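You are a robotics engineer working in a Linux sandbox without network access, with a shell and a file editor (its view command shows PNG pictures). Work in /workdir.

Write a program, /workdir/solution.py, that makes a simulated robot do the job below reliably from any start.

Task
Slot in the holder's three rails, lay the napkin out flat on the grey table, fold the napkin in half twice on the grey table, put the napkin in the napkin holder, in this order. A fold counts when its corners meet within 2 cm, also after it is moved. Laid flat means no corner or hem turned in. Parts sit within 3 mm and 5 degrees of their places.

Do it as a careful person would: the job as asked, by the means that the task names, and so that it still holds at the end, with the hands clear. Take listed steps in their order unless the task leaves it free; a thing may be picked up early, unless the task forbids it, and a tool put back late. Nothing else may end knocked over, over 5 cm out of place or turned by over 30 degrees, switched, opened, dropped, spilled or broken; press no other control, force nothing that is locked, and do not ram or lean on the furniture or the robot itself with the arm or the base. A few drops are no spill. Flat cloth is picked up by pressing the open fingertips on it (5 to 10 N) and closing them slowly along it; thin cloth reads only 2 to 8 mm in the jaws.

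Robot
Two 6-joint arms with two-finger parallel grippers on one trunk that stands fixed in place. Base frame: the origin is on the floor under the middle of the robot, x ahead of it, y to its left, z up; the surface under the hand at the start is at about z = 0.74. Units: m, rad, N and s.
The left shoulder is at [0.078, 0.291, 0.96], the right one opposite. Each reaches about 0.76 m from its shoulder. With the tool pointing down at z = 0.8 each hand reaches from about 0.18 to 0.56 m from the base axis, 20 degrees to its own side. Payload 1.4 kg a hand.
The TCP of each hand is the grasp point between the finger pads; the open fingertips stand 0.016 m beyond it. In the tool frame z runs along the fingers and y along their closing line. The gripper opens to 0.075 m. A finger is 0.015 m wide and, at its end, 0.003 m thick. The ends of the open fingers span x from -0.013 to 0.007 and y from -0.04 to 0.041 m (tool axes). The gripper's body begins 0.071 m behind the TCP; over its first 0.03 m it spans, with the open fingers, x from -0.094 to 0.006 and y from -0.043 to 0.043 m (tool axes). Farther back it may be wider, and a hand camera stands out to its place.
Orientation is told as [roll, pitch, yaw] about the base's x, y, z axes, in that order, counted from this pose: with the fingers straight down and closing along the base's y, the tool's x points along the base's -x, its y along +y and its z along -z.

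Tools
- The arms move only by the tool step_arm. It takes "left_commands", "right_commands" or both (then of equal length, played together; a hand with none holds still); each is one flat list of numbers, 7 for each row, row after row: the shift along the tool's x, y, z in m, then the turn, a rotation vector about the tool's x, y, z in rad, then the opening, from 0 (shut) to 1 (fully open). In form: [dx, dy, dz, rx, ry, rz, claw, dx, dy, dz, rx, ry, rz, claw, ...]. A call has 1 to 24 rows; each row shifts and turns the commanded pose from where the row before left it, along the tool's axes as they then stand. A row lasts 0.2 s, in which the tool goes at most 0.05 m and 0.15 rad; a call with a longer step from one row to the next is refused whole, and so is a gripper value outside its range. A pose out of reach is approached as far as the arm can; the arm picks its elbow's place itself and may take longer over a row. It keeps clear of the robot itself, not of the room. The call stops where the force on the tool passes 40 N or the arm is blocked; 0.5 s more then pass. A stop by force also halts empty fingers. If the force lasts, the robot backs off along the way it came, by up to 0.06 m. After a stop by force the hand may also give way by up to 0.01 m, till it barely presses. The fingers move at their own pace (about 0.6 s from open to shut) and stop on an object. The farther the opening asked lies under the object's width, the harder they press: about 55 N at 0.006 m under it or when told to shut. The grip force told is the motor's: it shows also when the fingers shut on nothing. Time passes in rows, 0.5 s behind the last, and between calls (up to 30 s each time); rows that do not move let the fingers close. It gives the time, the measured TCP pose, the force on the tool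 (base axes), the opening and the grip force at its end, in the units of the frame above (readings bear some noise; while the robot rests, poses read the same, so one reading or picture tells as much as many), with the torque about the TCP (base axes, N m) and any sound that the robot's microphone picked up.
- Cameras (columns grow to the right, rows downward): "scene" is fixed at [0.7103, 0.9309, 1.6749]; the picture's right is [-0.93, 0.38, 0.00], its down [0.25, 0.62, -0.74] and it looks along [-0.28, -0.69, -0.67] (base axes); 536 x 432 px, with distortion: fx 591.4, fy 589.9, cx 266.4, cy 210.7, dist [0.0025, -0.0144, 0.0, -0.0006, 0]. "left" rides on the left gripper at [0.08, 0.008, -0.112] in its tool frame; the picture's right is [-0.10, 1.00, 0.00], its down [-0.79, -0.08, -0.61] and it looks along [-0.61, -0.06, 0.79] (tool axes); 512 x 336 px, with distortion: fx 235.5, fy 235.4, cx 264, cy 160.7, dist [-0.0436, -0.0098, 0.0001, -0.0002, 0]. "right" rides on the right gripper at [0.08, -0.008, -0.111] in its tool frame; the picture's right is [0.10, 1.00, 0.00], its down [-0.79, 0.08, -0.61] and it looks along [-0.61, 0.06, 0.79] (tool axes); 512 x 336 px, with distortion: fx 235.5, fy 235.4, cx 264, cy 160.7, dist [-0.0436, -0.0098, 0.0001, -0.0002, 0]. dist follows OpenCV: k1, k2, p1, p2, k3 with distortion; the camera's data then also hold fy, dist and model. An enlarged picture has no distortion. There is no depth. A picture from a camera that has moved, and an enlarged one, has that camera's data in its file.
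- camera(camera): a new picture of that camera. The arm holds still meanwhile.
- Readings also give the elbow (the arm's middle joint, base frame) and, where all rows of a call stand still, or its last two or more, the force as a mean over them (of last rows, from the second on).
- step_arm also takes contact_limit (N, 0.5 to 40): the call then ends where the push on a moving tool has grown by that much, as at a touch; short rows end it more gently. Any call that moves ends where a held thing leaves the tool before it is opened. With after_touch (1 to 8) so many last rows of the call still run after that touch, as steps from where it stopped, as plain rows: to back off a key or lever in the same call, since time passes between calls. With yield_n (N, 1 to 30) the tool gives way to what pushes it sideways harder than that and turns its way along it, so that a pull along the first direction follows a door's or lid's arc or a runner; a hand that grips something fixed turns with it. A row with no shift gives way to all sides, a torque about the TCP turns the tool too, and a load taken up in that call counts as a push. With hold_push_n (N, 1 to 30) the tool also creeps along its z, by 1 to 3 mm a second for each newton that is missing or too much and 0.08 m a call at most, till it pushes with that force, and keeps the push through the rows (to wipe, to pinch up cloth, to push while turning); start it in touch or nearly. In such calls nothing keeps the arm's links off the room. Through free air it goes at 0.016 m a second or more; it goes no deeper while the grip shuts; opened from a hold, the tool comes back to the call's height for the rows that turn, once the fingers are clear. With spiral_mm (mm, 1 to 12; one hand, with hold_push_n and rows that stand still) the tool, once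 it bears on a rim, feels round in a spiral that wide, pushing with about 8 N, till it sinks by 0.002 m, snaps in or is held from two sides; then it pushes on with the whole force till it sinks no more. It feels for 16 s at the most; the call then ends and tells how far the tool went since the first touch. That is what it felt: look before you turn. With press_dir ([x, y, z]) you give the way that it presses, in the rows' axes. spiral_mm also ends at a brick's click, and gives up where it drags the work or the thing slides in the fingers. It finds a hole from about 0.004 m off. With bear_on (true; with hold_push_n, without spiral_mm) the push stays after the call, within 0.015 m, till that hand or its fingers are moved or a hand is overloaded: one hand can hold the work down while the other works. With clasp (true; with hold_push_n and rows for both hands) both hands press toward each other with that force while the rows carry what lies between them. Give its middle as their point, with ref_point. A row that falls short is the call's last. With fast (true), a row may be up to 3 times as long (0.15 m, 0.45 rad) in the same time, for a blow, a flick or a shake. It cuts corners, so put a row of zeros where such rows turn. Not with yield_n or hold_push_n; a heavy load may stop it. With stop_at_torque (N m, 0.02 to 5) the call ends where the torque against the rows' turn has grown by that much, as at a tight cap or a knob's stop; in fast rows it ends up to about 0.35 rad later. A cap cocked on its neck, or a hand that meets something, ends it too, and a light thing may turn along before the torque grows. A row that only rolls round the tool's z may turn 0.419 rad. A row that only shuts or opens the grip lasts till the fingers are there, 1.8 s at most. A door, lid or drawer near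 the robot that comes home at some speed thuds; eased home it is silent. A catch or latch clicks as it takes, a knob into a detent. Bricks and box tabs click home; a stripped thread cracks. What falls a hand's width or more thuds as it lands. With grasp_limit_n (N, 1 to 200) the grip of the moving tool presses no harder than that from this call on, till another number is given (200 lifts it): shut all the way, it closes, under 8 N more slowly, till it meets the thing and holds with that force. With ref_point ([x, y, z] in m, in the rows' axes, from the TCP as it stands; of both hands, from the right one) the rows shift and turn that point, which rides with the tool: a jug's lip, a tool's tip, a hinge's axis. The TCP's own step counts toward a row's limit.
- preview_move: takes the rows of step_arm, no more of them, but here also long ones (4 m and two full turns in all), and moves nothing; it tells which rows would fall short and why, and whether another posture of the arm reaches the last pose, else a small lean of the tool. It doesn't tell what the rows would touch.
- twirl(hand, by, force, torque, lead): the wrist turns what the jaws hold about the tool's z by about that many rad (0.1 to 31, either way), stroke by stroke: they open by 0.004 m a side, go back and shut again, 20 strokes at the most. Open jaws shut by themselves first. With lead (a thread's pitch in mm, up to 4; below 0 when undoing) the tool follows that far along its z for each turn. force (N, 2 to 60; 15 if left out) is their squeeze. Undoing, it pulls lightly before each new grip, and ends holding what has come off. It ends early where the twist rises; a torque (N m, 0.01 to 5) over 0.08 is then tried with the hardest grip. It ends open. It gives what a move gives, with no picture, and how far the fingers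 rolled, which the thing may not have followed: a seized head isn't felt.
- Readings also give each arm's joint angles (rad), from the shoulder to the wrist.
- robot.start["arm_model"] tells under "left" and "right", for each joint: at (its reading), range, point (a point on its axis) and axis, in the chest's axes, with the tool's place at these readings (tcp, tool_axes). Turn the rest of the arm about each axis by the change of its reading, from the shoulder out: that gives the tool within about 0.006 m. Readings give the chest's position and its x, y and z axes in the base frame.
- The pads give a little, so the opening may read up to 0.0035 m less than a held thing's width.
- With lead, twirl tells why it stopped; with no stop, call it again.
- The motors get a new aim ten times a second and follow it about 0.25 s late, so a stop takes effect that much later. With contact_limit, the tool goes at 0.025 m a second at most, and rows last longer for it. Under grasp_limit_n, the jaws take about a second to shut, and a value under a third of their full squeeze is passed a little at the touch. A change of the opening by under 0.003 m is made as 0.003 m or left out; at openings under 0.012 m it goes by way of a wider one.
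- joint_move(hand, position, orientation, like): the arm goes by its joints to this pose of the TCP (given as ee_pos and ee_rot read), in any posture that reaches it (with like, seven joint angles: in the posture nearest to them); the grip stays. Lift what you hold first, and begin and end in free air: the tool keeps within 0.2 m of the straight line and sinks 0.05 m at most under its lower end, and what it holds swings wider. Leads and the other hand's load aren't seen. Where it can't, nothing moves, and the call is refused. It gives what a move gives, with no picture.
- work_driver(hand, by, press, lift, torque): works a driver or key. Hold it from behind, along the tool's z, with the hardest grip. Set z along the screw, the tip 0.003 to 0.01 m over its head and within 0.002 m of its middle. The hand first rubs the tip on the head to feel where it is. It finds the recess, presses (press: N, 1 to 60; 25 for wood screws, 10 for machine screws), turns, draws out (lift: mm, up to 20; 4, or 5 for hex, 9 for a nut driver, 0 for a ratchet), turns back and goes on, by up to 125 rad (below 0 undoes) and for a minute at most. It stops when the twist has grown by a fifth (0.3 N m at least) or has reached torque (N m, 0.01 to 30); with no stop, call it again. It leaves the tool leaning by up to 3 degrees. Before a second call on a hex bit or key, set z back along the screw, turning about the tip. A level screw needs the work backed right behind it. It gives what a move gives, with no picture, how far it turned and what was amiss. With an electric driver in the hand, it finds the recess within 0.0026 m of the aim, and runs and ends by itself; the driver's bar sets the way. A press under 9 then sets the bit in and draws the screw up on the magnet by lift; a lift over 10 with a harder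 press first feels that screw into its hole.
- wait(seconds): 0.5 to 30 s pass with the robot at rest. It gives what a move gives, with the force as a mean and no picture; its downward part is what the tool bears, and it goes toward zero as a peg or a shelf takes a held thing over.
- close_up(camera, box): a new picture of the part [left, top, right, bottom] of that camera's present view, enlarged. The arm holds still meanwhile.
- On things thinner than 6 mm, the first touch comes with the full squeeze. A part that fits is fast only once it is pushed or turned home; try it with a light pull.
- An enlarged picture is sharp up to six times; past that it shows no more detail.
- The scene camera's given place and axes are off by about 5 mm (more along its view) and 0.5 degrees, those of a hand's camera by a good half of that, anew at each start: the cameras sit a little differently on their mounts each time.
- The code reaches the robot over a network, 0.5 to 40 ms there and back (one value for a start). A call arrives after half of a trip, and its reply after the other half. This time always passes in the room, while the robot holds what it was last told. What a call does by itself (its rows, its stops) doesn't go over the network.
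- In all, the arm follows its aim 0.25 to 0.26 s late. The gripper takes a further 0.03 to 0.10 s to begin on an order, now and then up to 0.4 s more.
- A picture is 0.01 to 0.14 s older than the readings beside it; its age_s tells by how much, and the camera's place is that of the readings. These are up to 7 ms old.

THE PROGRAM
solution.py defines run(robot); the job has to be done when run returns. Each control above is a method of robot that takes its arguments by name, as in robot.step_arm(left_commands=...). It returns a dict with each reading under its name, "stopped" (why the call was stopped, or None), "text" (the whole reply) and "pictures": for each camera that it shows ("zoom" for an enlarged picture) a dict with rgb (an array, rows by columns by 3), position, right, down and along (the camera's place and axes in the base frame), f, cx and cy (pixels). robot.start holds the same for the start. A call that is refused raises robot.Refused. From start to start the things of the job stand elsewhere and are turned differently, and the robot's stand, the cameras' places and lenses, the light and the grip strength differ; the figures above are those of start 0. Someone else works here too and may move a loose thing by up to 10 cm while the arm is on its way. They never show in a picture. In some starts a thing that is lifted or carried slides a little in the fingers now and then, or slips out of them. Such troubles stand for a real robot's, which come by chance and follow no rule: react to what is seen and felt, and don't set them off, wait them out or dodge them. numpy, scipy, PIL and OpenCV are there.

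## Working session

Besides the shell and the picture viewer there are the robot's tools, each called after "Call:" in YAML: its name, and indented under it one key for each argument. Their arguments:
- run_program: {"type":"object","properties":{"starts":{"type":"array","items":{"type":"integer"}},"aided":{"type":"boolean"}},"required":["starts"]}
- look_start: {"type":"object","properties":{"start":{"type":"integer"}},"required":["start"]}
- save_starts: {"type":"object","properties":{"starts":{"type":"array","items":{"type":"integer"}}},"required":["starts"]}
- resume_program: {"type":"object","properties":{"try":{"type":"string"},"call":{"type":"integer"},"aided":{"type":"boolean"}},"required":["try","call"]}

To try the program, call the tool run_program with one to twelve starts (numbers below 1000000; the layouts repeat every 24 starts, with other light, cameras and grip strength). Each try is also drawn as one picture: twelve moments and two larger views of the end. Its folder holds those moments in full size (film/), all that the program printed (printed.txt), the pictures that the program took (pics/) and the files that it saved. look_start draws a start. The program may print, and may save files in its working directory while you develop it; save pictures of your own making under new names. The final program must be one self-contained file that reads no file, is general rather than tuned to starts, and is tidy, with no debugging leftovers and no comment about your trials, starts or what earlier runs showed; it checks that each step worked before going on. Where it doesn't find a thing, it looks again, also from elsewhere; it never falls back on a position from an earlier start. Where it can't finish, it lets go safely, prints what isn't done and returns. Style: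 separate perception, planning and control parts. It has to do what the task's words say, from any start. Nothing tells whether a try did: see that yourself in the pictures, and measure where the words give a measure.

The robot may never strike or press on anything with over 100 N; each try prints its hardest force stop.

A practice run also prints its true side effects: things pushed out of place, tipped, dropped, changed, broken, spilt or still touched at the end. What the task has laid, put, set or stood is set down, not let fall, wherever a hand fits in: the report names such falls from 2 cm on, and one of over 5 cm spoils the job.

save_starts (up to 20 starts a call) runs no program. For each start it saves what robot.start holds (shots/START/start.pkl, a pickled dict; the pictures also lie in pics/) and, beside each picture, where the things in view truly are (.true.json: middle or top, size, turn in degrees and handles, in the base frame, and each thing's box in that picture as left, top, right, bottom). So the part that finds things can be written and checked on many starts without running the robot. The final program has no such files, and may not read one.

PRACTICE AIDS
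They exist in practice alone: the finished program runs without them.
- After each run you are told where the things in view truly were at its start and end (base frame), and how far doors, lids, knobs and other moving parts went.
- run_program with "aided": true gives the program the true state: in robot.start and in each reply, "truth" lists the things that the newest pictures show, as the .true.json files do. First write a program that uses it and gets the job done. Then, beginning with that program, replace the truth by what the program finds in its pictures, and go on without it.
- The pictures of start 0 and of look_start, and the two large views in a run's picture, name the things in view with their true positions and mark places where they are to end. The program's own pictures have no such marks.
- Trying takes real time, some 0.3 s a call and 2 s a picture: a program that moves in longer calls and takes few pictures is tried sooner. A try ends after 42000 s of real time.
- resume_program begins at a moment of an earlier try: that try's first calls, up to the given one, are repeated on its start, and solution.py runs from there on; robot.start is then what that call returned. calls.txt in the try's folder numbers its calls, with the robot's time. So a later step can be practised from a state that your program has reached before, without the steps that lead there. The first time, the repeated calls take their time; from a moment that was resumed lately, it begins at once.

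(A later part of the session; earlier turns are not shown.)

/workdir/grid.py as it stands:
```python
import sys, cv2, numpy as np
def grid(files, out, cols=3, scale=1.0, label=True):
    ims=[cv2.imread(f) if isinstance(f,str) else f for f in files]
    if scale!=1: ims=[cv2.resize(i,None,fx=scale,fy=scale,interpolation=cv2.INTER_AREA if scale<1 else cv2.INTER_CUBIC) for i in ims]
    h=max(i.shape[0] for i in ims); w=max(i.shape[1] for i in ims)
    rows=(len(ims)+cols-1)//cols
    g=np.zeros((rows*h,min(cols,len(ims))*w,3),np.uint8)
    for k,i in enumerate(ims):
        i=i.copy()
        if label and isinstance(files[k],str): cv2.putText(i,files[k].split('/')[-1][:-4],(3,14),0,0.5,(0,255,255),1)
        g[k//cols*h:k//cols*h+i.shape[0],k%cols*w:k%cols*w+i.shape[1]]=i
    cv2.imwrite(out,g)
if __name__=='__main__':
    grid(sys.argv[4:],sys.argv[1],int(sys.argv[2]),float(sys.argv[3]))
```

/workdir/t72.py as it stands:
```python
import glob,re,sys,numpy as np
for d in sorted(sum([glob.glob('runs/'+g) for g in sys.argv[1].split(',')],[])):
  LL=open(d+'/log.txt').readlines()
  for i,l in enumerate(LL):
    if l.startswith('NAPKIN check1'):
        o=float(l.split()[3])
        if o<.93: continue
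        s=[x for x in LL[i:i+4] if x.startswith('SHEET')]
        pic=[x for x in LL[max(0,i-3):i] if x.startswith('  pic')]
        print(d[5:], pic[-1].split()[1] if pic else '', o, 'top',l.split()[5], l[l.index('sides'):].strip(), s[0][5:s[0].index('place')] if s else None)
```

```bash
cd /workdir && sed -i "s/s\[0\]\[5:s\[0\].index('place')\]/s[0][5:].split('place')[0].strip()/" t72.py && python t72.py '043*,044*,050*,061*' | sed 's/  */ /g'; cat st.py; python st.py '061_start*'
```

```text
043_start1002 91 0.94 top 0.756 sides [304. 310. 314. 334.] [ 437. -137.] 0.06 [309. 336.] corners [2. 6. 3. 3.] rim [11. 11. 9. 8. 7.] unseen 0
043_start25 110 1.0 top 0.753 sides [326. 331. 336. 330.] [450. -31.] 0.03 [334. 332.] corners [7. 1. 2. 3.] rim [5. 4. 4. 3. 3.] unseen 0
043_start25 249 0.94 top 0.764 sides [325. 332. 311. 324.] [435. -23.] 0.01 [316. 336.] corners [12. 2. 11. 3.] rim [22. 17. 14. 12. 12.] unseen 0
043_start50 74 0.98 top 0.758 sides [336. 321. 332. 333.] [479. -87.] -0.06 [316. 324.] corners [3. 8. 1. 3.] rim [9. 9. 9. 8. 6.] unseen 0
043_start79 57 0.94 top 0.749 sides [296. 333. 299. 331.] [ 437. -117.] 0.01 [317. 334.] corners [3. 1. 4. 1.] rim [11. 10. 5. 3. 2.] unseen 0
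043_start92 67 0.94 top 0.757 sides [322. 334. 304. 333.] [ 467. -154.] 0.19 [311. 336.] corners [1. 4. 1. 3.] rim [14. 13. 10. 7. 4.] unseen 0
044_start1038 66 0.98 top 0.747 sides [337. 325. 330. 324.] [ 389. -210.] 0.2 [329. 327.] corners [5. 3. 9. 4.] rim [5. 4. 3. 3. 3.] unseen 0
044_start50 98 0.98 top 0.749 sides [316. 334. 334. 327.] [415. -95.] -0.02 [318. 320.] corners [6. 3. 9. 4.] rim [6. 6. 5. 5. 4.] unseen 0
044_start50 146 0.94 top 0.76 sides [325. 330. 258. 326.] [ 422. -101.] 0.07 [312. 324.] corners [ 1. 26. 4. 6.] rim [27. 26. 25. 21. 15.] unseen 0
044_start72 110 0.93 top 0.761 sides [309. 317. 328. 321.] [421. -74.] -0.0 [314. 337.] corners [ 1. 6. 5. 15.] rim [16. 15. 10. 9. 9.] unseen 0
044_start79 88 1.0 top 0.748 sides [332. 337. 332. 331.] [ 469. -143.] 0.09 [331. 337.] corners [ 9. nan 1. 3.] rim [4. 2. 2. 2. 2.] unseen 10
044_start92 100 0.94 top 0.757 sides [299. 327. 321. 323.] [ 397. -141.] 0.04 [326. 333.] corners [ 2. 6. 17. 3.] rim [17. 14. 7. 4. 4.] unseen 0
044_start92 149 0.94 top 0.767 sides [298. 318. 332. 330.] [ 383. -143.] 0.0 [309. 335.] corners [ 1. 10. 2. 4.] rim [17. 14. 11. 9. 9.] unseen 0
050_start100 76 0.98 top 0.752 sides [334. 322. 333. 333.] [ 405. -132.] 0.13 [332. 336.] corners [ 5. 1. 6. nan] rim [7. 5. 5. 4. 4.] unseen 7
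050_start100 192 0.96 top 0.752 sides [326. 324. 324. 324.] [ 411. -109.] 0.03 [324. 330.] corners [ 1. 10. 2. 8.] rim [7. 7. 6. 5. 5.] unseen 6
050_start101 73 0.98 top 0.747 sides [329. 332. 329. 322.] [ 407. -128.] 0.01 [326. 330.] corners [ 6. 1. 12. 7.] rim [7. 4. 4. 4. 4.] unseen 0
050_start103 59 0.95 top 0.758 sides [332. 330. 297. 329.] [ 430. -131.] 0.04 [322. 329.] corners [15. 9. 6. 4.] rim [12. 9. 9. 9. 8.] unseen 0
050_start103 108 0.93 top 0.758 sides [310. 335. 307. 331.] [ 446. -129.] 0.09 [308. 334.] corners [7. 3. 3. 0.] rim [4. 3. 3. 3. 3.] unseen 0
050_start103 211 0.95 top 0.754 sides [319. 310. 326. 332.] [ 414. -137.] 0.03 [320. 329.] corners [4. 5. 6. 6.] rim [8. 5. 4. 4. 3.] unseen 0
050_start104 75 0.96 top 0.748 sides [325. 327. 333. 328.] [ 381. -175.] -0.01 [333. 333.] corners [3. 3. 3. 7.] rim [5. 4. 3. 3. 3.] unseen 0
050_start105 113 0.96 top 0.754 sides [317. 333. 330. 317.] [ 403. -127.] -0.03 [329. 333.] corners [ 2. 1. 18. 5.] rim [13. 9. 9. 7. 5.] unseen 0
050_start105 139 0.97 top 0.751 sides [335. 338. 318. 323.] [ 420. -131.] 0.06 [327. 333.] corners [7. 4. 1. 8.] rim [12. 5. 4. 3. 3.] unseen 0
050_start106 175 0.98 top 0.752 sides [327. 325. 326. 325.] [ 396. -186.] -0.08 [327. 328.] corners [11. 4. 12. 0.] rim [11. 11. 6. 5. 4.] unseen 0
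050_start107 186 0.95 top 0.761 sides [324. 307. 304. 331.] [ 422. -149.] 0.1 [317. 327.] corners [ 4. 16. 7. 6.] rim [4. 4. 3. 3. 3.] unseen 0
050_start110 117 0.96 top 0.757 sides [329. 328. 310. 331.] [ 402. -129.] -0.04 [325. 339.] corners [ 3. nan 1. 3.] rim [8. 5. 4. 4. 3.] unseen 7
050_start110 158 0.96 top 0.753 sides [324. 330. 319. 328.] [ 386. -140.] 0.01 [324. 341.] corners [ 6. nan 1. 0.] rim [4. 4. 4. 4. 3.] unseen 8
061_start112 97 0.93 top 0.759 sides [303. 337. 314. 303.] [ 393. -119.] 0.02 [313. 329.] corners [ 1. 3. 2. 15.] rim [8. 7. 7. 6. 5.] unseen 0
061_start112 150 0.97 top 0.76 sides [317. 332. 320. 311.] [ 425. -110.] -0.01 [326. 329.] corners [ 8. 8. 10. 3.] rim [21. 20. 11. 8. 7.] unseen 0
061_start113 78 0.93 top 0.76 sides [308. 333. 335. 299.] None
061_start113 99 0.99 top 0.75 sides [331. 335. 320. 338.] None
061_start113 121 0.93 top 0.759 sides [318. 336. 332. 297.] None
061_start113 182 0.94 top 0.755 sides [322. 335. 332. 313.] None
061_start114 76 0.99 top 0.748 sides [334. 336. 334. 325.] [ 422. -123.] -0.04 [330. 332.] corners [4. 4. 2. 2.] rim [5. 4. 4. 3. 3.] unseen 0
061_start115 159 0.96 top 0.756 sides [334. 307. 330. 331.] [ 371. -139.] -0.02 [322. 332.] corners [18. 1. 6. 2.] rim [12. 8. 6. 5. 3.] unseen 11
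061_start116 69 0.95 top 0.759 sides [313. 332. 308. 327.] [ 412. -121.] 0.09 [324. 333.] corners [ 4. 3. 10. 4.] rim [10. 6. 6. 6. 5.] unseen 0
061_start116 91 0.98 top 0.747 sides [328. 335. 331. 326.] [ 445. -148.] -0.01 [332. 338.] corners [ 3. 11. 1. 4.] rim [5. 4. 3. 2. 2.] unseen 0
061_start117 120 0.99 top 0.747 sides [331. 332. 334. 334.] [ 406. -170.] 0.07 [333. 332.] corners [1. 2. 3. 9.] rim [3. 2. 2. 2. 2.] unseen 0
061_start118 100 0.99 top 0.749 sides [323. 333. 335. 335.] [ 394. -118.] 0.05 [331. 338.] corners [nan 5. 2. 8.] rim [5. 5. 4. 4. 4.] unseen 2
061_start121 172 0.95 top 0.754 sides [334. 322. 324. 319.] [ 420. -140.] 0.05 [317. 330.] corners [ 1. nan 4. 2.] rim [6. 5. 3. 3. 3.] unseen 5
061_start122 147 0.98 top 0.755 sides [330. 336. 333. 315.] [ 417. -122.] 0.07 [330. 331.] corners [12. 3. 3. 12.] rim [9. 8. 7. 6. 5.] unseen 0
061_start122 169 0.96 top 0.756 sides [329. 332. 334. 319.] [ 440. -139.] -0.03 [318. 333.] corners [3. 7. 1. 5.] rim [10. 5. 5. 4. 4.] unseen 0
061_start123 77 0.97 top 0.755 sides [321. 334. 324. 333.] [ 419. -119.] 0.01 [322. 332.] corners [6. 1. 4. 2.] rim [7. 6. 5. 4. 4.] unseen 0
import sys,glob,re
for d in sorted(glob.glob('runs/'+sys.argv[1])):
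    out=[]; real=''
    for l in open(d+'/log.txt'):
        if l.startswith('    t='): real=l.split()[1][5:]
        elif l.startswith('NAPKIN check'): out.append(' >'+re.search(r'open (\S+)',l)[1][1:]+' |')
        elif l.startswith('NAPKIN z-let'): out.append(' let'+re.search(r'open (\S+)',l)[1][1:])
        elif l.startswith('GRIPS'): out.append(' '+l.split()[-1].replace('away','A').replace('toward','T'))
        elif l.startswith(('TOW','SHORT','TAKE','FIX','SLIDE')): out.append(' '+l.split()[0])
        elif l.startswith(('FOLD1','FOLD2','PUT','DONE','HALT','FOLD no','ERROR','watchdog')): out.append(' '+re.sub(r'\.? +',' ',l.strip())[:50])
        elif 'TEXT' in l and 'left the tool' not in l:
            w=' !'+('body' if 'body' in l else 'other' if 'other arm' in l else 'blocked' if 'blocked' in l else 'force' if 'force' in l else 'sound' if 'sound' in l or 'thud' in l else 'joint')
            if out[-1:]!=[w]: out.append(w)
    print(d.split('start')[-1]+':',''.join(out),f'[{real}]')
112:  >.36 | T*:32 FIX >.69 | Tf:01 >.8 | A:32 FIX >.83 | Af*:01 >.8 | T:32 FIX >.93 | Tf*:01 >.79 | A:32 FIX >.84 | Af*:01 >.81 | T:32 >.82 | Tf*:01 >.82 | A:32 FIX >.97 | Af*:01 >.79 | T:32 FIX >.88 | Tf*:01 >.81 | A:32 FIX >.87 | Af*:01 >.78 | T*:32 watchdog [1798]
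113:  >.35 | T*:32 !other FIX >.75 | Tf*:01 >.77 | A*:32 FIX >.93 | Af*:01 >.8 | T*:32 FIX >.99 | Tf*:01 >.81 | A*:32 FIX >.93 | Af*:01 >.8 | T*:32 FIX >.92 | Tf*:01 >.78 | A:32 FIX >.89 | Af*:01 >.79 | T*:32 FIX >.94 | Tf*:01 >.83 | A*:32 watchdog [1798]
114:  >.37 | T*:32 FIX >.77 | Tf*:01 >.79 | A:32 FIX >.99 | >.52 | FOLD1 xy gaps [ 2 5 330 332 335 336.] !force >.29 | FOLD2 xy gaps [ 23 23 62 79 82 100.] >.29 | A*:-0 >.46 | Af*:-1 >.49 | Tn*:03 >.5 | Tf*:-2 >.39 | SLIDE >.43 | An:12 TOW >.33 | T*:-d >.44 | Tfn:b2 >.71 | A*:03 FIX >.89 | Af:12 >.78 | T*:03 watchdog [1797]
115:  >.33 | A*:-2 >.37 | Af*:32 >.67 | T:01 >.77 | Tf*:32 >.78 | A*:01 FIX >.88 | Af*:32 >.79 | T*:01 >.79 | Tf*:32 >.83 | A:0b >.88 | Af*:32 >.8 | T*:0b >.85 | Tf*:32 >.75 | A*:01 FIX >.87 | Af*:32 >.84 | T*:01 FIX >.96 | Tf*:32 >.78 | A:01 watchdog [1797]
116:  >.35 | A*:3c >.53 | Af*:01 >.72 | T*:32 FIX >.95 | Tf*:01 >.78 | A*:32 FIX >.98 | >.51 | FOLD1 xy gaps [ 4 5 330 330 334 335.] >.26 | FOLD2 xy gaps [ 4 14 18 58 68 73.] >.26 | SLIDE >.26 | A*:-0 >.24 | Afn*:-- >.34 | SLIDE >.35 | SLIDE >.35 | A:d2 >.33 | Afn*:-- >.24 | T:d- watchdog [1795]
117:  >.34 | A*:32 >.73 | Af*:01 >.84 | T*:32 FIX >.99 | !joint !blocked !joint >.31 | FOLD1 xy gaps [ 26 119 308 308 316 325.] >.31 | SLIDE >.3 | SLIDE >.31 | T:32 >.28 | SLIDE >.28 | Tfn:01 >.49 | A*:31 >.46 | Afn:0b TAKE >.46 | Af:01 >.4 | Tn:3b TAKE >.4 | SLIDE >.41 | SLIDE >.4 | T:3- !other !joint >.3 | SLIDE watchdog [1798]
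118:  >.31 | T*:32 >.9 | Tf*:01 >.82 | A*:32 FIX >.92 | Af*:01 >.78 | T*:32 FIX >.99 | >.51 | FOLD1 xy gaps [ 6 14 333 334 338 338.] >.31 | FOLD2 xy gaps [ 7 32 37 39 66 69.] >.31 | A*:-0 FIX >.32 | SLIDE >.34 | Tfn*:20 >.66 | A*:c3 FIX >.67 | Af:10 >.69 | T*:23 >.83 | Tf*:10 >.78 | A*:23 watchdog [1798]
119:  >.31 | T:dc TAKE >.31 | SLIDE >.37 | A:b2 >.44 | Af:d- >.52 | T:a2 TOW >.31 | An:-2 TAKE >.31 | A:0- FIX >.38 | SLIDE >.39 | SLIDE >.39 | Afn:1c >.7 | T:0d >.76 | Tf*:12 >.79 | A:-3 FIX >.84 | Af:12 >.68 | T:03 FIX >.78 | Tf:12 >.81 | A*:03 >.84 | Af:12 >.76 | T:03 >.73 | watchdog [1800]
120:  >.37 | T:a2 >.3 | Tf:3- >.27 | An:d0 >.34 | SLIDE >.36 | SLIDE >.37 | Af*:c0 >.32 | SLIDE >.33 | SLIDE >.34 | Tn:cb >.46 | Tf:d0 >.77 | A:21 >.88 | Af*:30 >.76 | T:21 FIX >.85 | Tf*:30 >.75 | A*:21 FIX >.89 | Af*:30 >.79 | T*:21 FIX watchdog [1799]
121:  >.33 | A*:a2 >.22 | SLIDE >.23 | SLIDE >.25 | Afn*:12 TAKE >.25 | Af*:12 >.27 | Tn:02 TAKE >.27 | SLIDE >.27 | SLIDE >.28 | T:d TOW >.24 | Tn*:0c >.36 | Tf:1 TOW >.24 | A:03 >.22 | Afn*:02 >.6 | T:1c >.79 | Tf:03 >.79 | A*:12 FIX >.89 | Af*:03 >.79 | T*:12 FIX >.89 | Tf*:03 >.83 | A*:12 FIX >.95 | Af*:03 watchdog [1796]
122:  >.32 | T*:32 FIX >.91 | Tf*:01 >.79 | A*:32 FIX >.88 | Af*:01 >.74 | T*:32 FIX >.9 | Tf*:01 >.8 | A*:32 FIX >.86 | Af*:01 >.78 | T*:32 FIX >.98 | Tf*:01 >.8 | A*:32 FIX >.96 | >.51 | FOLD1 xy gaps [ 9 24 324 330 332 339.] >.28 | FOLD2 xy gaps [18 25 44 48 69 86.] >.28 | A*:-0 >.21 | SLIDE >.25 | Tfn:10 watchdog [1798]
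123:  >.36 | T*:32 FIX >.82 | Tf*:01 >.8 | A*:32 FIX >.97 | >.51 | FOLD1 xy gaps [ 3 4 333 335 336 339.] >.26 | FOLD2 xy gaps [ 6 9 12 30 34 40.] >.26 | A*:-2 >.22 | Afn*:-- >.14 | SLIDE >.15 | SLIDE >.16 | A:-d >.11 | SLIDE >.14 | SLIDE >.14 | Tfn:-- >.22 | SLIDE >.23 | A*:-3 >.27 | SLIDE >.29 | Afn*:c- >.28 | T:2 watchdog [1795]
```

```bash
cd /workdir && cat pv.py; cat lib.py; python pv.py 3 061_start113:99,121 043_start50:74 044_start50:98 061_start114:76 061_start123:77
```

```text
from lib import *
ims=[]
for a in sys.argv[2:]:
    run,ns=a.split(':')
    for n in ns.split(','):
        d=pickle.load(open(glob.glob(f'runs/{run}*/rec/{int(n):03d}.pkl')[0],'rb')); im=cv2.imdecode(d['pic']['rgb'],1)
        im=cv2.resize(im,(512,336),interpolation=cv2.INTER_CUBIC); text(im,f'{run} {n} {d["cam"]} {d["tag"]}'); ims.append(im)
grid(ims,'view/a.png',int(sys.argv[1]))
import glob,pickle,json,sys,time,os
src=''.join(open(f).read() for f in sorted(glob.glob('/workdir/parts/p[0-9]*.py')))
exec(compile(src,'all_parts','exec'))
from grid import grid
np.set_printoptions(precision=4, suppress=True, linewidth=170)
def big(v,s=1): return cv2.resize(v.rgb[...,::-1].copy(),None,fx=s,fy=s,interpolation=cv2.INTER_CUBIC)
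def dots(im,P,col,s=1,r=1):
    for p in np.reshape(P,(-1,2)): cv2.circle(im,tuple((((p+.5)*s-.5)*16).astype(int)),int(r*16),col,-1,cv2.LINE_AA,4)
def text(im,t,y=14): cv2.putText(im,t,(3,y),0,0.5,(0,0,0),3); cv2.putText(im,t,(3,y),0,0.5,(0,255,255),1)
def load(f):
    d=pickle.load(open(f,'rb')); d['pic']['rgb']=cv2.imdecode(d['pic']['rgb'],1)[...,::-1].copy(); d['view']=View(d['pic'],d['grey']); d['file']=f
    d['pose']={h:Pose(d['r'][h+'_ee_pos'],Rotation.from_euler('xyz',d['r'][h+'_ee_rot']).as_matrix()@FINGERS_DOWN) for h in HANDS}
    if 'cal' in d: d['view'].pose=Pose(*d['cal']); d['pose']={h:Pose(*d['tools'][h]) for h in HANDS}
    if d['cam']!='scene': d['view'].mark_fingers(d['pose'][d['cam']],d['r'][d['cam']+'_gripper_width'])
    if 'fingers' in d: d['view'].fingers=np.unpackbits(d['fingers']).reshape(d['view'].light.shape)>0
    return d
def recs(run): return [load(f) for f in sorted(glob.glob(f'/workdir/runs/{run}/rec/*.pkl'))]
def shot(k):
    return pickle.load(open(f'/workdir/shots/{k}/start.pkl','rb')), json.load(open(f'/workdir/shots/{k}/pics/000_scene.true.json'))['things']
```

View /workdir/view/a.png

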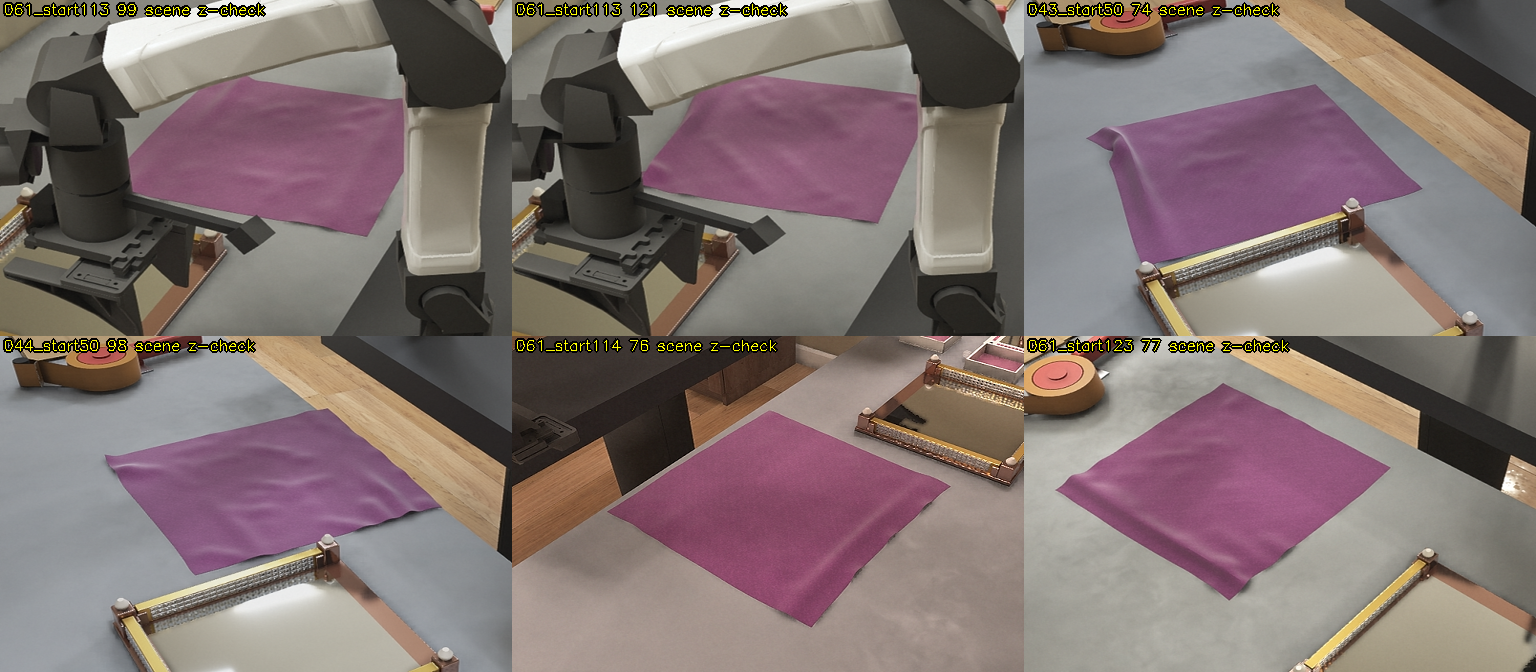

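```bash
cd /workdir && cat parts/p10* parts/p20* parts/p22* parts/p24*
```

```text
# =============================================================================
# Geometry
# =============================================================================

UP = np.array([0.0, 0.0, 1.0])
FINGERS_DOWN = np.diag([-1.0, 1.0, -1.0])


def unit(v):
    v = np.asarray(v, float)
    return v / max(np.linalg.norm(v), 1e-12)


def norm(v):
    return float(np.linalg.norm(v))


def rot(vector):
    return cv2.Rodrigues(np.asarray(vector, float).reshape(3, 1))[0]


def rotvec(matrix):
    sine = np.array([matrix[2, 1] - matrix[1, 2], matrix[0, 2] - matrix[2, 0], matrix[1, 0] - matrix[0, 1]]) / 2
    angle = np.arctan2(norm(sine), (np.trace(matrix) - 1) / 2)
    return unit(sine) * angle if angle < 3 else Rotation.from_matrix(matrix).as_rotvec()


def heading(v):
    return float(np.arctan2(v[1], v[0]))


def direction(angle):
    return np.array([np.cos(angle), np.sin(angle), 0.0])


def wrap(angle, period=2 * np.pi):
    return (angle + period / 2) % period - period / 2


def at_height(point, z):
    return np.array([point[0], point[1], z], float)


class Pose:
    """A rigid frame: origin p and axes R (columns)."""

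    def __init__(self, p=(0.0, 0.0, 0.0), R=None):
        self.p = np.array(p, float)
        self.R = np.eye(3) if R is None else np.array(R, float)

    def __matmul__(self, other):
        if isinstance(other, Pose):
            return Pose(self.R @ other.p + self.p, self.R @ other.R)
        return np.asarray(other, float) @ self.R.T + self.p

    def inverse(self):
        return Pose(-self.R.T @ self.p, self.R.T)

    def shifted(self, shift):
        return Pose(self.p + shift, self.R)

    def turned(self, vector, pivot=None):
        pivot = self.p if pivot is None else pivot
        turn = rot(vector)
        return Pose(pivot + turn @ (self.p - pivot), turn @ self.R)

    def toward(self, other, part):
        return Pose(self.p + part * (other.p - self.p), self.R @ rot(part * rotvec(self.R.T @ other.R)))

    def error_to(self, other):
        """The shift and the turn, in base axes, that lead to another frame."""
        return np.r_[other.p - self.p, rotvec(other.R @ self.R.T)]

    def gap(self, other):
        """Distance and angle to another frame."""
        return norm(other.p - self.p), norm(rotvec(self.R.T @ other.R))

    @property
    def yaw(self):
        return heading(self.R[:, 0])


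def flat_pose(point, yaw):
    return Pose(point, rot(yaw * UP))


def tool_axes(yaw, lean=(0.0, 0.0)):
    """Fingers down and turned by yaw, then leaning toward the level vector lean by its length."""
    return rot([lean[1], -lean[0], 0.0]) @ rot(yaw * UP) @ FINGERS_DOWN


# =============================================================================
# Perception: pictures and colours
# =============================================================================

class View:
    """A picture with its camera model. grey is the table's colour in that camera."""

    def __init__(self, picture, grey=None):
        self.rgb = picture["rgb"]
        axes = np.array([picture["right"], picture["down"], picture["along"]], float).T
        self.pose = Pose(picture["position"], Rotation.from_matrix(axes).as_matrix())
        self.focal = np.array([picture["f"], picture.get("fy", picture["f"])], float)
        self.centre = np.array([picture["cx"], picture["cy"]], float)
        self.dist = np.array(picture.get("dist", np.zeros(5)), float)
        self.size = np.array(self.rgb.shape[1::-1])
        level = max(np.percentile(self.rgb[..., 1], 75), 1.0) if grey is None else np.exp(grey[2])
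        logs = np.log(cv2.GaussianBlur(self.rgb.astype(np.float32), (0, 0), 0.6 if level > 80 else 0.9) + np.float32(0.05 * level))
        red, blue = logs[..., 0] - logs[..., 1], logs[..., 2] - logs[..., 1]
        self.light = logs[..., 1]
        self.grey = self.table_colour(red, blue) if grey is None else grey
        self.red, self.blue = red - np.float32(self.grey[0]), blue - np.float32(self.grey[1])
        self.light = self.light - np.float32(self.grey[2])
        self.fingers = np.zeros(self.light.shape, bool)

    def mark_fingers(self, tool, width):
        """Marks what the gripper that carries the camera hides."""
        parts = [[[0.018, y, z] for y in np.linspace(-0.052, 0.052, 5) for z in (-0.067, -0.1)]]
        parts += [[[x, side * (width / 2 + y), z] for x, y, z in FINGER_SHAPE] for side in (-1, 1)]
        parts = [parts[0], parts[1] + parts[2]] if width < 0.02 else parts
        mask = np.zeros(self.light.shape, np.uint8)
        for part in parts:
            cv2.fillConvexPoly(mask, cv2.convexHull(self.project(tool @ part).astype(np.int32)), 1)
        margin = 2 * int(0.022 * self.focal[0]) + 1
        self.fingers = cv2.dilate(mask, cv2.getStructuringElement(cv2.MORPH_ELLIPSE, (margin, margin))) > 0

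    def mark_balls(self, balls):
        """Marks what balls, rows of x, y, z and radius, may hide."""
        mask = self.fingers.astype(np.uint8)
        for centre, radius in zip(balls[:, :3], balls[:, 3] + 0.018):
            depth = (centre - self.pose.p) @ self.pose.R[:, 2]
            if depth > 0.5 * norm(centre - self.pose.p):
                cv2.circle(mask, tuple(int(v) for v in self.project(centre)), int(self.focal[0] * radius / depth), 1, -1)
        self.fingers = mask > 0

    def table_colour(self, red, blue):
        """The commonest colour where the table in front of the robot must lie."""
        x, y = np.meshgrid(np.linspace(0.28, 0.72, 45), np.linspace(-0.55, 0.55, 110))
        pixels = self.project(np.c_[x.ravel(), y.ravel(), np.full(x.size, TABLE_Z)])
        u, v = np.round(pixels[self.shows(pixels)]).astype(int).T
        colours = np.c_[red[v, u], blue[v, u], self.light[v, u]]
        bright = np.percentile(self.light, 75)
        colours = colours[(np.abs(colours[:, :2]).max(axis=1) < 0.25) & (colours[:, 2] > bright - 0.5)
                          & (self.rgb[v, u].max(axis=1) < 245)]
        if len(colours) < 20:
            return np.array([0.0, 0.0, bright])
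        trials = colours[::max(1, len(colours) // 150)]
        near = np.abs(trials[:, None, :2] - colours[None, :, :2]).max(axis=2) < 0.02
        return np.median(colours[near[near.sum(axis=1).argmax()]], axis=0)

    def placed(self, pose):
        """The same picture, taken to be seen from another camera pose."""
        other = copy.copy(self)
        other.pose = pose
        return other

    def project(self, points):
        local = (np.asarray(points, float) - self.pose.p) @ self.pose.R
        x, y = (local[..., i] / np.maximum(local[..., 2], 1e-4) for i in (0, 1))
        k1, k2, p1, p2 = self.dist[:4]
        r2 = np.minimum(x * x + y * y, 2.2)
        scale = 1 + k1 * r2 + k2 * r2 * r2
        bent = np.stack([x * scale + 2 * p1 * x * y + p2 * (r2 + 2 * x * x),
                         y * scale + 2 * p2 * x * y + p1 * (r2 + 2 * y * y)], axis=-1)
        return np.clip(bent * self.focal + self.centre, -1e4, 1e4)

    def rays(self, pixels):
        bent = (np.asarray(pixels, float) - self.centre) / self.focal
        straight = bent
        for _ in range(6):
            r2 = (straight ** 2).sum(axis=-1, keepdims=True)
            straight = bent / (1 + self.dist[0] * r2 + self.dist[1] * r2 * r2)
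        return np.concatenate([straight, np.ones_like(straight[..., :1])], axis=-1) @ self.pose.R.T

    def on_level(self, pixels, z):
        rays = self.rays(pixels)
        return self.pose.p + rays * ((z - self.pose.p[2]) / np.minimum(rays[..., 2:], -1e-3))

    def shows(self, pixels, margin=1):
        return ((pixels >= margin) & (pixels <= self.size - 1 - margin)).all(axis=-1)

    def sample(self, image, pixels):
        """Values of an image of this view at the pixels; 0 outside."""
        pixels = np.asarray(pixels, np.float32)
        grid = pixels if pixels.ndim == 3 else pixels.reshape(-1, 1, 2)
        values = cv2.remap(image.astype(np.float32, copy=False), grid, None, cv2.INTER_LINEAR)
        return values.reshape(pixels.shape[:-1])

    @property
    def purple(self):
        return np.minimum(self.red, self.blue * 1.3)

    @property
    def gold(self):
        return np.maximum(-self.blue - 0.5 * np.maximum(self.red, 0), 0) * (self.red > -0.08)

    @property
    def brass(self):
        """High on a rail's top, whether that shows gold or glares white."""
        return self.gold + self.light

    @property
    def glitter(self):
        return cv2.GaussianBlur(np.abs(self.light - cv2.GaussianBlur(self.light, (0, 0), 1.6)), (0, 0), 1.2)

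    @property
    def copper(self):
        return np.clip(self.red, -0.05, 0.3) * (self.blue < 0.1) * (self.blue > -0.4) * np.minimum(np.exp(self.light + 0.7), 1)


class Chart:
    """A level grid over the table: rows along x, columns along y."""

    def __init__(self, low, high, cell):
        self.low, self.cell = np.array(low[:2], float), cell
        self.shape = tuple(np.ceil((np.array(high[:2]) - self.low) / cell).astype(int) + 1)

    def points(self, z):
        return self.point(np.moveaxis(np.indices(self.shape), 0, -1), z)

    def point(self, index, z):
        xy = self.low + self.cell * np.asarray(index, float)
        return np.concatenate([xy, np.full_like(xy[..., :1], z)], axis=-1)

    def index(self, points):
        return (np.asarray(points, float)[..., :2] - self.low) / self.cell

    def draw(self, view, image, z):
        return view.sample(image, view.project(self.points(z)))


def find_steps(view, image, points, along, toward, reach, least):
    """Looks across model edges for the image's rise in the direction toward.

    Gives the pixels found, the edges' normals in the picture, and which of them count."""
    pixels = view.project(points)
    tangent = view.project(points + 1e-3 * along) - pixels
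    tangent /= np.maximum(np.linalg.norm(tangent, axis=1, keepdims=True), 1e-9)
    normal = tangent[:, ::-1] * [1, -1]
    normal *= np.where(((view.project(points + 1e-3 * toward) - pixels) * normal).sum(axis=1) < 0, -1, 1)[:, None]
    offsets = np.arange(-reach - 3, reach + 3.01, 0.5)
    lines = pixels[:, None] + offsets[None, :, None] * normal[:, None]
    profile = sum(view.sample(image, lines + side * tangent[:, None]) for side in (-1.5, 0, 1.5)) / 3
    rise = ndimage.gaussian_filter1d(profile, 2.0, axis=1, order=1)[:, 5:-5] * 6
    best = (rise * (1 - 0.3 * (offsets[5:-5] / (reach + 1)) ** 2))[:, 1:-1].argmax(axis=1) + 1
    before, peak, after = (rise[np.arange(len(best)), best + i] for i in (-1, 0, 1))
    fine = np.clip(0.5 * (before - after) / np.minimum(before - 2 * peak + after, -1e-6), -1, 1)
    found = pixels + (offsets[5:-5][best] + 0.5 * fine)[:, None] * normal
    return found, normal, view.shows(found, 4) & view.shows(pixels, 4) & (peak > least)


def fit_edges(view, frame, points, found, normal, guess, slack, pivot, scale):
    """Moves a frame so that its points fall on the edges found.

    slack tells how far it may well be from the guess (shift, then turn about the pivot).
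    Gives the frame, the errors in pixels and the fit's covariance for errors of one pixel."""
    def pose_of(v):
        return guess.turned(v[3:], pivot).shifted(v[:3])

    def misfit(v):
        return ((view.project(pose_of(v) @ points) - found) * normal).sum(axis=1)

    turn = rotvec(frame.R @ guess.R.T)
    v = np.r_[frame.p - guess.turned(turn, pivot).p, turn]
    for _ in range(6):
        errors = misfit(v)
        slopes = np.array([(misfit(v + 1e-5 * axis) - errors) / 1e-5 for axis in np.eye(6)]).T
        weights = 1 / (1 + (errors / scale) ** 2) ** 2 / max(scale, 1.0) ** 2
        normal_matrix = slopes.T @ (weights[:, None] * slopes) + np.diag(1 / np.square(slack))
        v = v - np.linalg.solve(normal_matrix, slopes.T @ (weights * errors) + v / np.square(slack))
    return pose_of(v), misfit(v), np.linalg.inv(normal_matrix)


# =============================================================================
# Perception: the holder
# =============================================================================

def spot_holder(view, near=None):
    """The holder's rough pose from its copper frame, and how well that shows."""
    low, high = ((0.1, -0.45), (0.9, 0.75)) if near is None else (near.p - 0.27, near.p + 0.27)
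    chart = Chart(low, high, 0.004)
    copper = chart.draw(view, np.minimum(view.copper, 0.2) / 0.2, TABLE_Z + BASE_TOP)
    grid = np.moveaxis(np.indices((75, 75)), 0, -1) * chart.cell - 37 * chart.cell
    best = (-1.0, None)
    for yaw in np.radians(np.arange(-44, 45, 4)):
        ring = np.abs(grid @ rot(yaw * UP)[:2, :2]).max(axis=-1)
        frame = (ring > MIRROR_HALF) & (ring < BASE_HALF)
        around = ~frame & (ring > MIRROR_HALF - 0.02) & (ring < BASE_HALF + 0.015)
        score = cv2.filter2D(copper, -1, (frame / frame.sum() - around / around.sum()).astype(np.float32),
                             borderType=cv2.BORDER_CONSTANT)
        index = np.unravel_index(score.argmax(), score.shape)
        if score[index] > best[0]:
            best = (float(score[index]), flat_pose(chart.point(index, TABLE_Z), yaw))
    return best[1], best[0]


def holder_edges(eye):
    """Points on the copper frame's edges as seen from eye (holder axes), their run and the copper's side."""
    points, along, toward = [], [], []
    for side in range(4):
        out, run = direction(side * np.pi / 2), direction((side + 1) * np.pi / 2)
        outer_z = 0.0022 if eye @ out > BASE_HALF else BASE_TOP - 0.0004
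        grazing = eye[2] < 0.22 and 0 < eye @ out - BASE_HALF < 0.5 * eye[2]
        for half, z, sign in ((MIRROR_HALF, BASE_TOP, 1), (BASE_HALF - 0.0002, outer_z, -1))[:1 if grazing else 2]:
            for s in np.linspace(-0.094, 0.094, 40):
                points.append(half * out + s * run + z * UP)
                along.append(run)
                toward.append(sign * out)
    return np.array(points), np.array(along), np.array(toward)


def hidden_by(box, half, eye, points):
    """Which points lie behind a box (pose of its middle, half sizes) as seen from the eye."""
    start = box.inverse() @ eye
    rays = box.inverse() @ points - start
    rays[np.abs(rays) < 1e-9] = 1e-9
    a, b = (-np.asarray(half) - start) / rays, (np.asarray(half) - start) / rays
    enter, leave = np.minimum(a, b).max(axis=1), np.maximum(a, b).min(axis=1)
    return (enter < leave) & (enter < 1) & (leave > 0)


def find_pearl(view, centre, reach):
    """The pixel of the white pearl whose middle should lie within reach of this point. None if it doesn't show."""
    sight = unit(centre - view.pose.p)
    one = unit(np.cross(sight, view.pose.R[:, 0]))
    cell, half = 0.0004, int((reach + 0.011) / 0.0004)
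    grid = cell * (np.moveaxis(np.indices((2 * half + 1,) * 2), 0, -1) - half)
    points = centre + grid @ [one, np.cross(sight, one)]
    pixels = view.project(points)
    white = view.sample(view.light - 2 * np.abs(view.red - 0.03) - 2 * np.maximum(view.gold - 0.15, 0), pixels)
    radius = np.linalg.norm(grid, axis=-1)[half - 26:half + 27, half - 26:half + 27]
    inside, around = (radius < PEARL_RADIUS - 0.0003), (radius > PEARL_RADIUS) & (radius < PEARL_RADIUS + 0.0018)
    mean, square = (cv2.filter2D(image, -1, (inside / inside.sum()).astype(np.float32)) for image in (white, white ** 2))
    score = mean - np.sqrt(np.maximum(square - mean ** 2, 0)) - cv2.filter2D(white, -1, (around / around.sum()).astype(np.float32))
    score[(np.linalg.norm(grid, axis=-1) > reach) | ~view.shows(pixels, 12)] = -1
    best = np.unravel_index(score.argmax(), score.shape)
    DEBUG['pearl'] = score[best]  #DEV
    return pixels[best] if score[best] > 0.2 else None


def fit_holder(view, guess, slack, reaches=(14, 7, 3, 2), rails=(), pearls=()):
    """Refines the holder's pose on the frame's edges, and on these pearls (holder axes), of which one must show.

    Gives it, the count of points that agree, and its covariance."""
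    points, along, toward = holder_edges(guess.inverse() @ view.pose.p)
    clear = np.ones(len(points), bool)
    for pearl in PEARLS:
        clear &= ~hidden_by(guess @ Pose(at_height(pearl, 0.03)), (0.014, 0.014, 0.022), view.pose.p, guess @ points)
    for rail in rails:
        clear &= ~hidden_by(rail, RAIL_HALF + 0.002, view.pose.p, guess @ points)
    points, along, toward = points[clear], along[clear], toward[clear]
    blocked = cv2.dilate((view.fingers | (view.purple > 0.12)).astype(np.uint8), np.ones((7, 7), np.uint8))
    copper, frame, anchor = view.copper, guess, (np.zeros((0, 3)), np.zeros((0, 2)), np.zeros((0, 2)))
    if len(pearls):
        pixels = [find_pearl(view, guess @ pearl, 0.018) for pearl in pearls]
        shown = [(pearl, pixel) for pearl, pixel in zip(pearls, pixels) if pixel is not None]
        if not shown:
            return guess, 0, None
        frame = guess.shifted(np.median([view.on_level(pixel, (guess @ pearl)[2]) - guess @ pearl for pearl, pixel in shown], axis=0))
        anchor = [np.repeat(column, 120 // len(shown), axis=0) for column in zip(*shown)] + [np.tile(np.eye(2), (60, 1))]
        DEBUG['pearls'] = shown  #DEV
    for reach in reaches:
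        found, normal, good = find_steps(view, copper, frame @ points, along @ frame.R.T, toward @ frame.R.T,
                                         reach, 0.06)
        good &= view.sample(blocked, found) == 0
        if good.sum() < 15:
            return frame, 0, None
        rows = [np.vstack(parts) for parts in zip((points[good], found[good], normal[good]), anchor)]
        frame, errors, spread = fit_edges(view, frame, *rows, guess, slack, view.pose.p, max(0.25 * reach, 0.7))
    DEBUG['holder'] = (rows[1], errors, rows[0])  #DEV
    return frame, int((np.abs(errors[:good.sum()]) < 0.8).sum()), spread


# =============================================================================
# Perception: where the hands truly are
# =============================================================================

def find_fingertips(views, predicted):
    """The pixels of the fingertips, in pictures of one hand camera with the same opening. None if they don't show."""
    light, tips = np.max([view.light for view in views], axis=0), []
    for u, v in np.round(predicted).astype(int):
        window = np.exp(cv2.resize(light[v - 16:v + 17, u - 16:u + 17], None, fx=4, fy=4, interpolation=cv2.INTER_CUBIC))
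        finger, behind = np.percentile(window, 5), np.median(window[:20])
        labels = ndimage.label(window < (finger + min(behind, 1.0)) / 2)[0]
        if finger > 0.7 * behind or not labels[-1].any():
            return None
        rows, columns = np.nonzero(labels == np.bincount(labels[-1][labels[-1] > 0]).argmax())
        top = rows <= rows.min() + 8
        if rows.min() == 0 or np.ptp(columns[top]) > 40:
            return None
        tips.append([u - 16.5 + (columns[top].mean() + 0.5) / 4, v - 16.5 + (rows.min() + 0.5) / 4])
    return np.array(tips)


class Calibration:
    """A Kalman filter over the holder's place and each arm's joint offsets and camera mount.

    The joints' readings are off by some degrees. Pictures of the holder tell by how much."""

    JOINT_NOISE = np.array([3, 3, 2, 4, 4, 5]) * 1e-3
    PIXEL_NOISE = 3.0

    def __init__(self, arms, holder):
        self.part = {arm: slice(3 + 12 * i, 15 + 12 * i) for i, arm in enumerate(arms)}
        self.state = np.r_[holder.p[:2], holder.yaw, np.zeros(24)]
        self.spread = np.diag(np.r_[0.03, 0.03, 0.1, np.tile([0.012] + [0.035] * 5 + [0.0025] * 3 + [0.004] * 3, 2)] ** 2)
        for arm in arms:
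            slopes = np.zeros((3, len(self.state)))
            slopes[:, self.part[arm]][:, :6] = arm.chain.jacobian(arm.q)[1][:3]
            self.update(np.zeros(3), slopes, 0.008 ** 2 * np.eye(3))

    @property
    def holder(self):
        return flat_pose(at_height(self.state, TABLE_Z), self.state[2])

    def update(self, error, slopes, noise, gate=np.inf):
        inverse = np.linalg.inv(slopes @ self.spread @ slopes.T + noise)
        log(f'  cal chi {error @ inverse @ error:.1f} err', (error * 1000).round(1))  #DEV
        if error @ inverse @ error > gate:
            return False
        gain = self.spread @ slopes.T @ inverse
        self.state = self.state + gain @ error
        self.spread = self.spread - gain @ slopes @ self.spread
        for arm, part in self.part.items():
            arm.calibrate(self.state[part][:6], self.state[part][6:])
        return True

    def forget_holder(self, holder):
        """Starts the holder's place anew, for it has been moved."""
        self.state[:3] = *holder.p[:2], holder.yaw
        self.spread[:3], self.spread[:, :3] = 0.0, 0.0
        self.spread[:3, :3] = np.diag(np.square([0.03, 0.03, 0.1]))

    def add_holder(self, arm, view, seen, spread):
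        """Takes in the holder's pose as seen in a picture of that arm. Tells whether it agrees with the rest."""
        tool, joints = arm.chain.jacobian(arm.q, arm.mount.p)
        camera = tool @ arm.mount
        slopes = np.zeros((6, len(self.state)))
        slopes[:, self.part[arm]] = np.c_[joints, np.kron(np.eye(2), tool.R)]
        slopes[[0, 1, 5], [0, 1, 2]] = -1
        slopes[:3, 2] = -np.cross(UP, camera.p - self.holder.p)
        noise = self.PIXEL_NOISE ** 2 * spread + joints @ np.diag(self.JOINT_NOISE ** 2) @ joints.T
        return self.update(camera.error_to(self.holder @ seen.inverse() @ view.pose), slopes, noise, gate=40)

    def add_touch(self, arm, height):
        """Takes in that the arm's fingertips stand at this height."""
        tool, joints = arm.chain.jacobian(arm.q, FINGERTIP)
        slopes = np.zeros((1, len(self.state)))
        slopes[0, self.part[arm]][:6] = joints[2]
        self.update(np.array([height - (tool @ FINGERTIP)[2]]), slopes, 0.002 ** 2 * np.eye(1), gate=20)

    def add_fingertips(self, arm, views):
        """Takes in where the open fingertips show in the arm's camera."""
        tips = np.array([[0.0055, side * (arm.width / 2 + 0.0027), FINGERTIP[2]] for side in (-1, 1)])

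        def pixels(change):
            return views[0].placed(arm.mount.turned(change[3:]).shifted(change[:3])).project(tips).ravel()

        predicted = pixels(np.zeros(6))
        found = find_fingertips(views, predicted.reshape(2, 2))
        if found is not None:
            slopes = np.zeros((4, len(self.state)))
            slopes[:, self.part[arm]][:, 6:] = np.array([(pixels(1e-5 * axis) - predicted) / 1e-5 for axis in np.eye(6)]).T
            self.update(found.ravel() - predicted, slopes, np.eye(4), gate=25)
```

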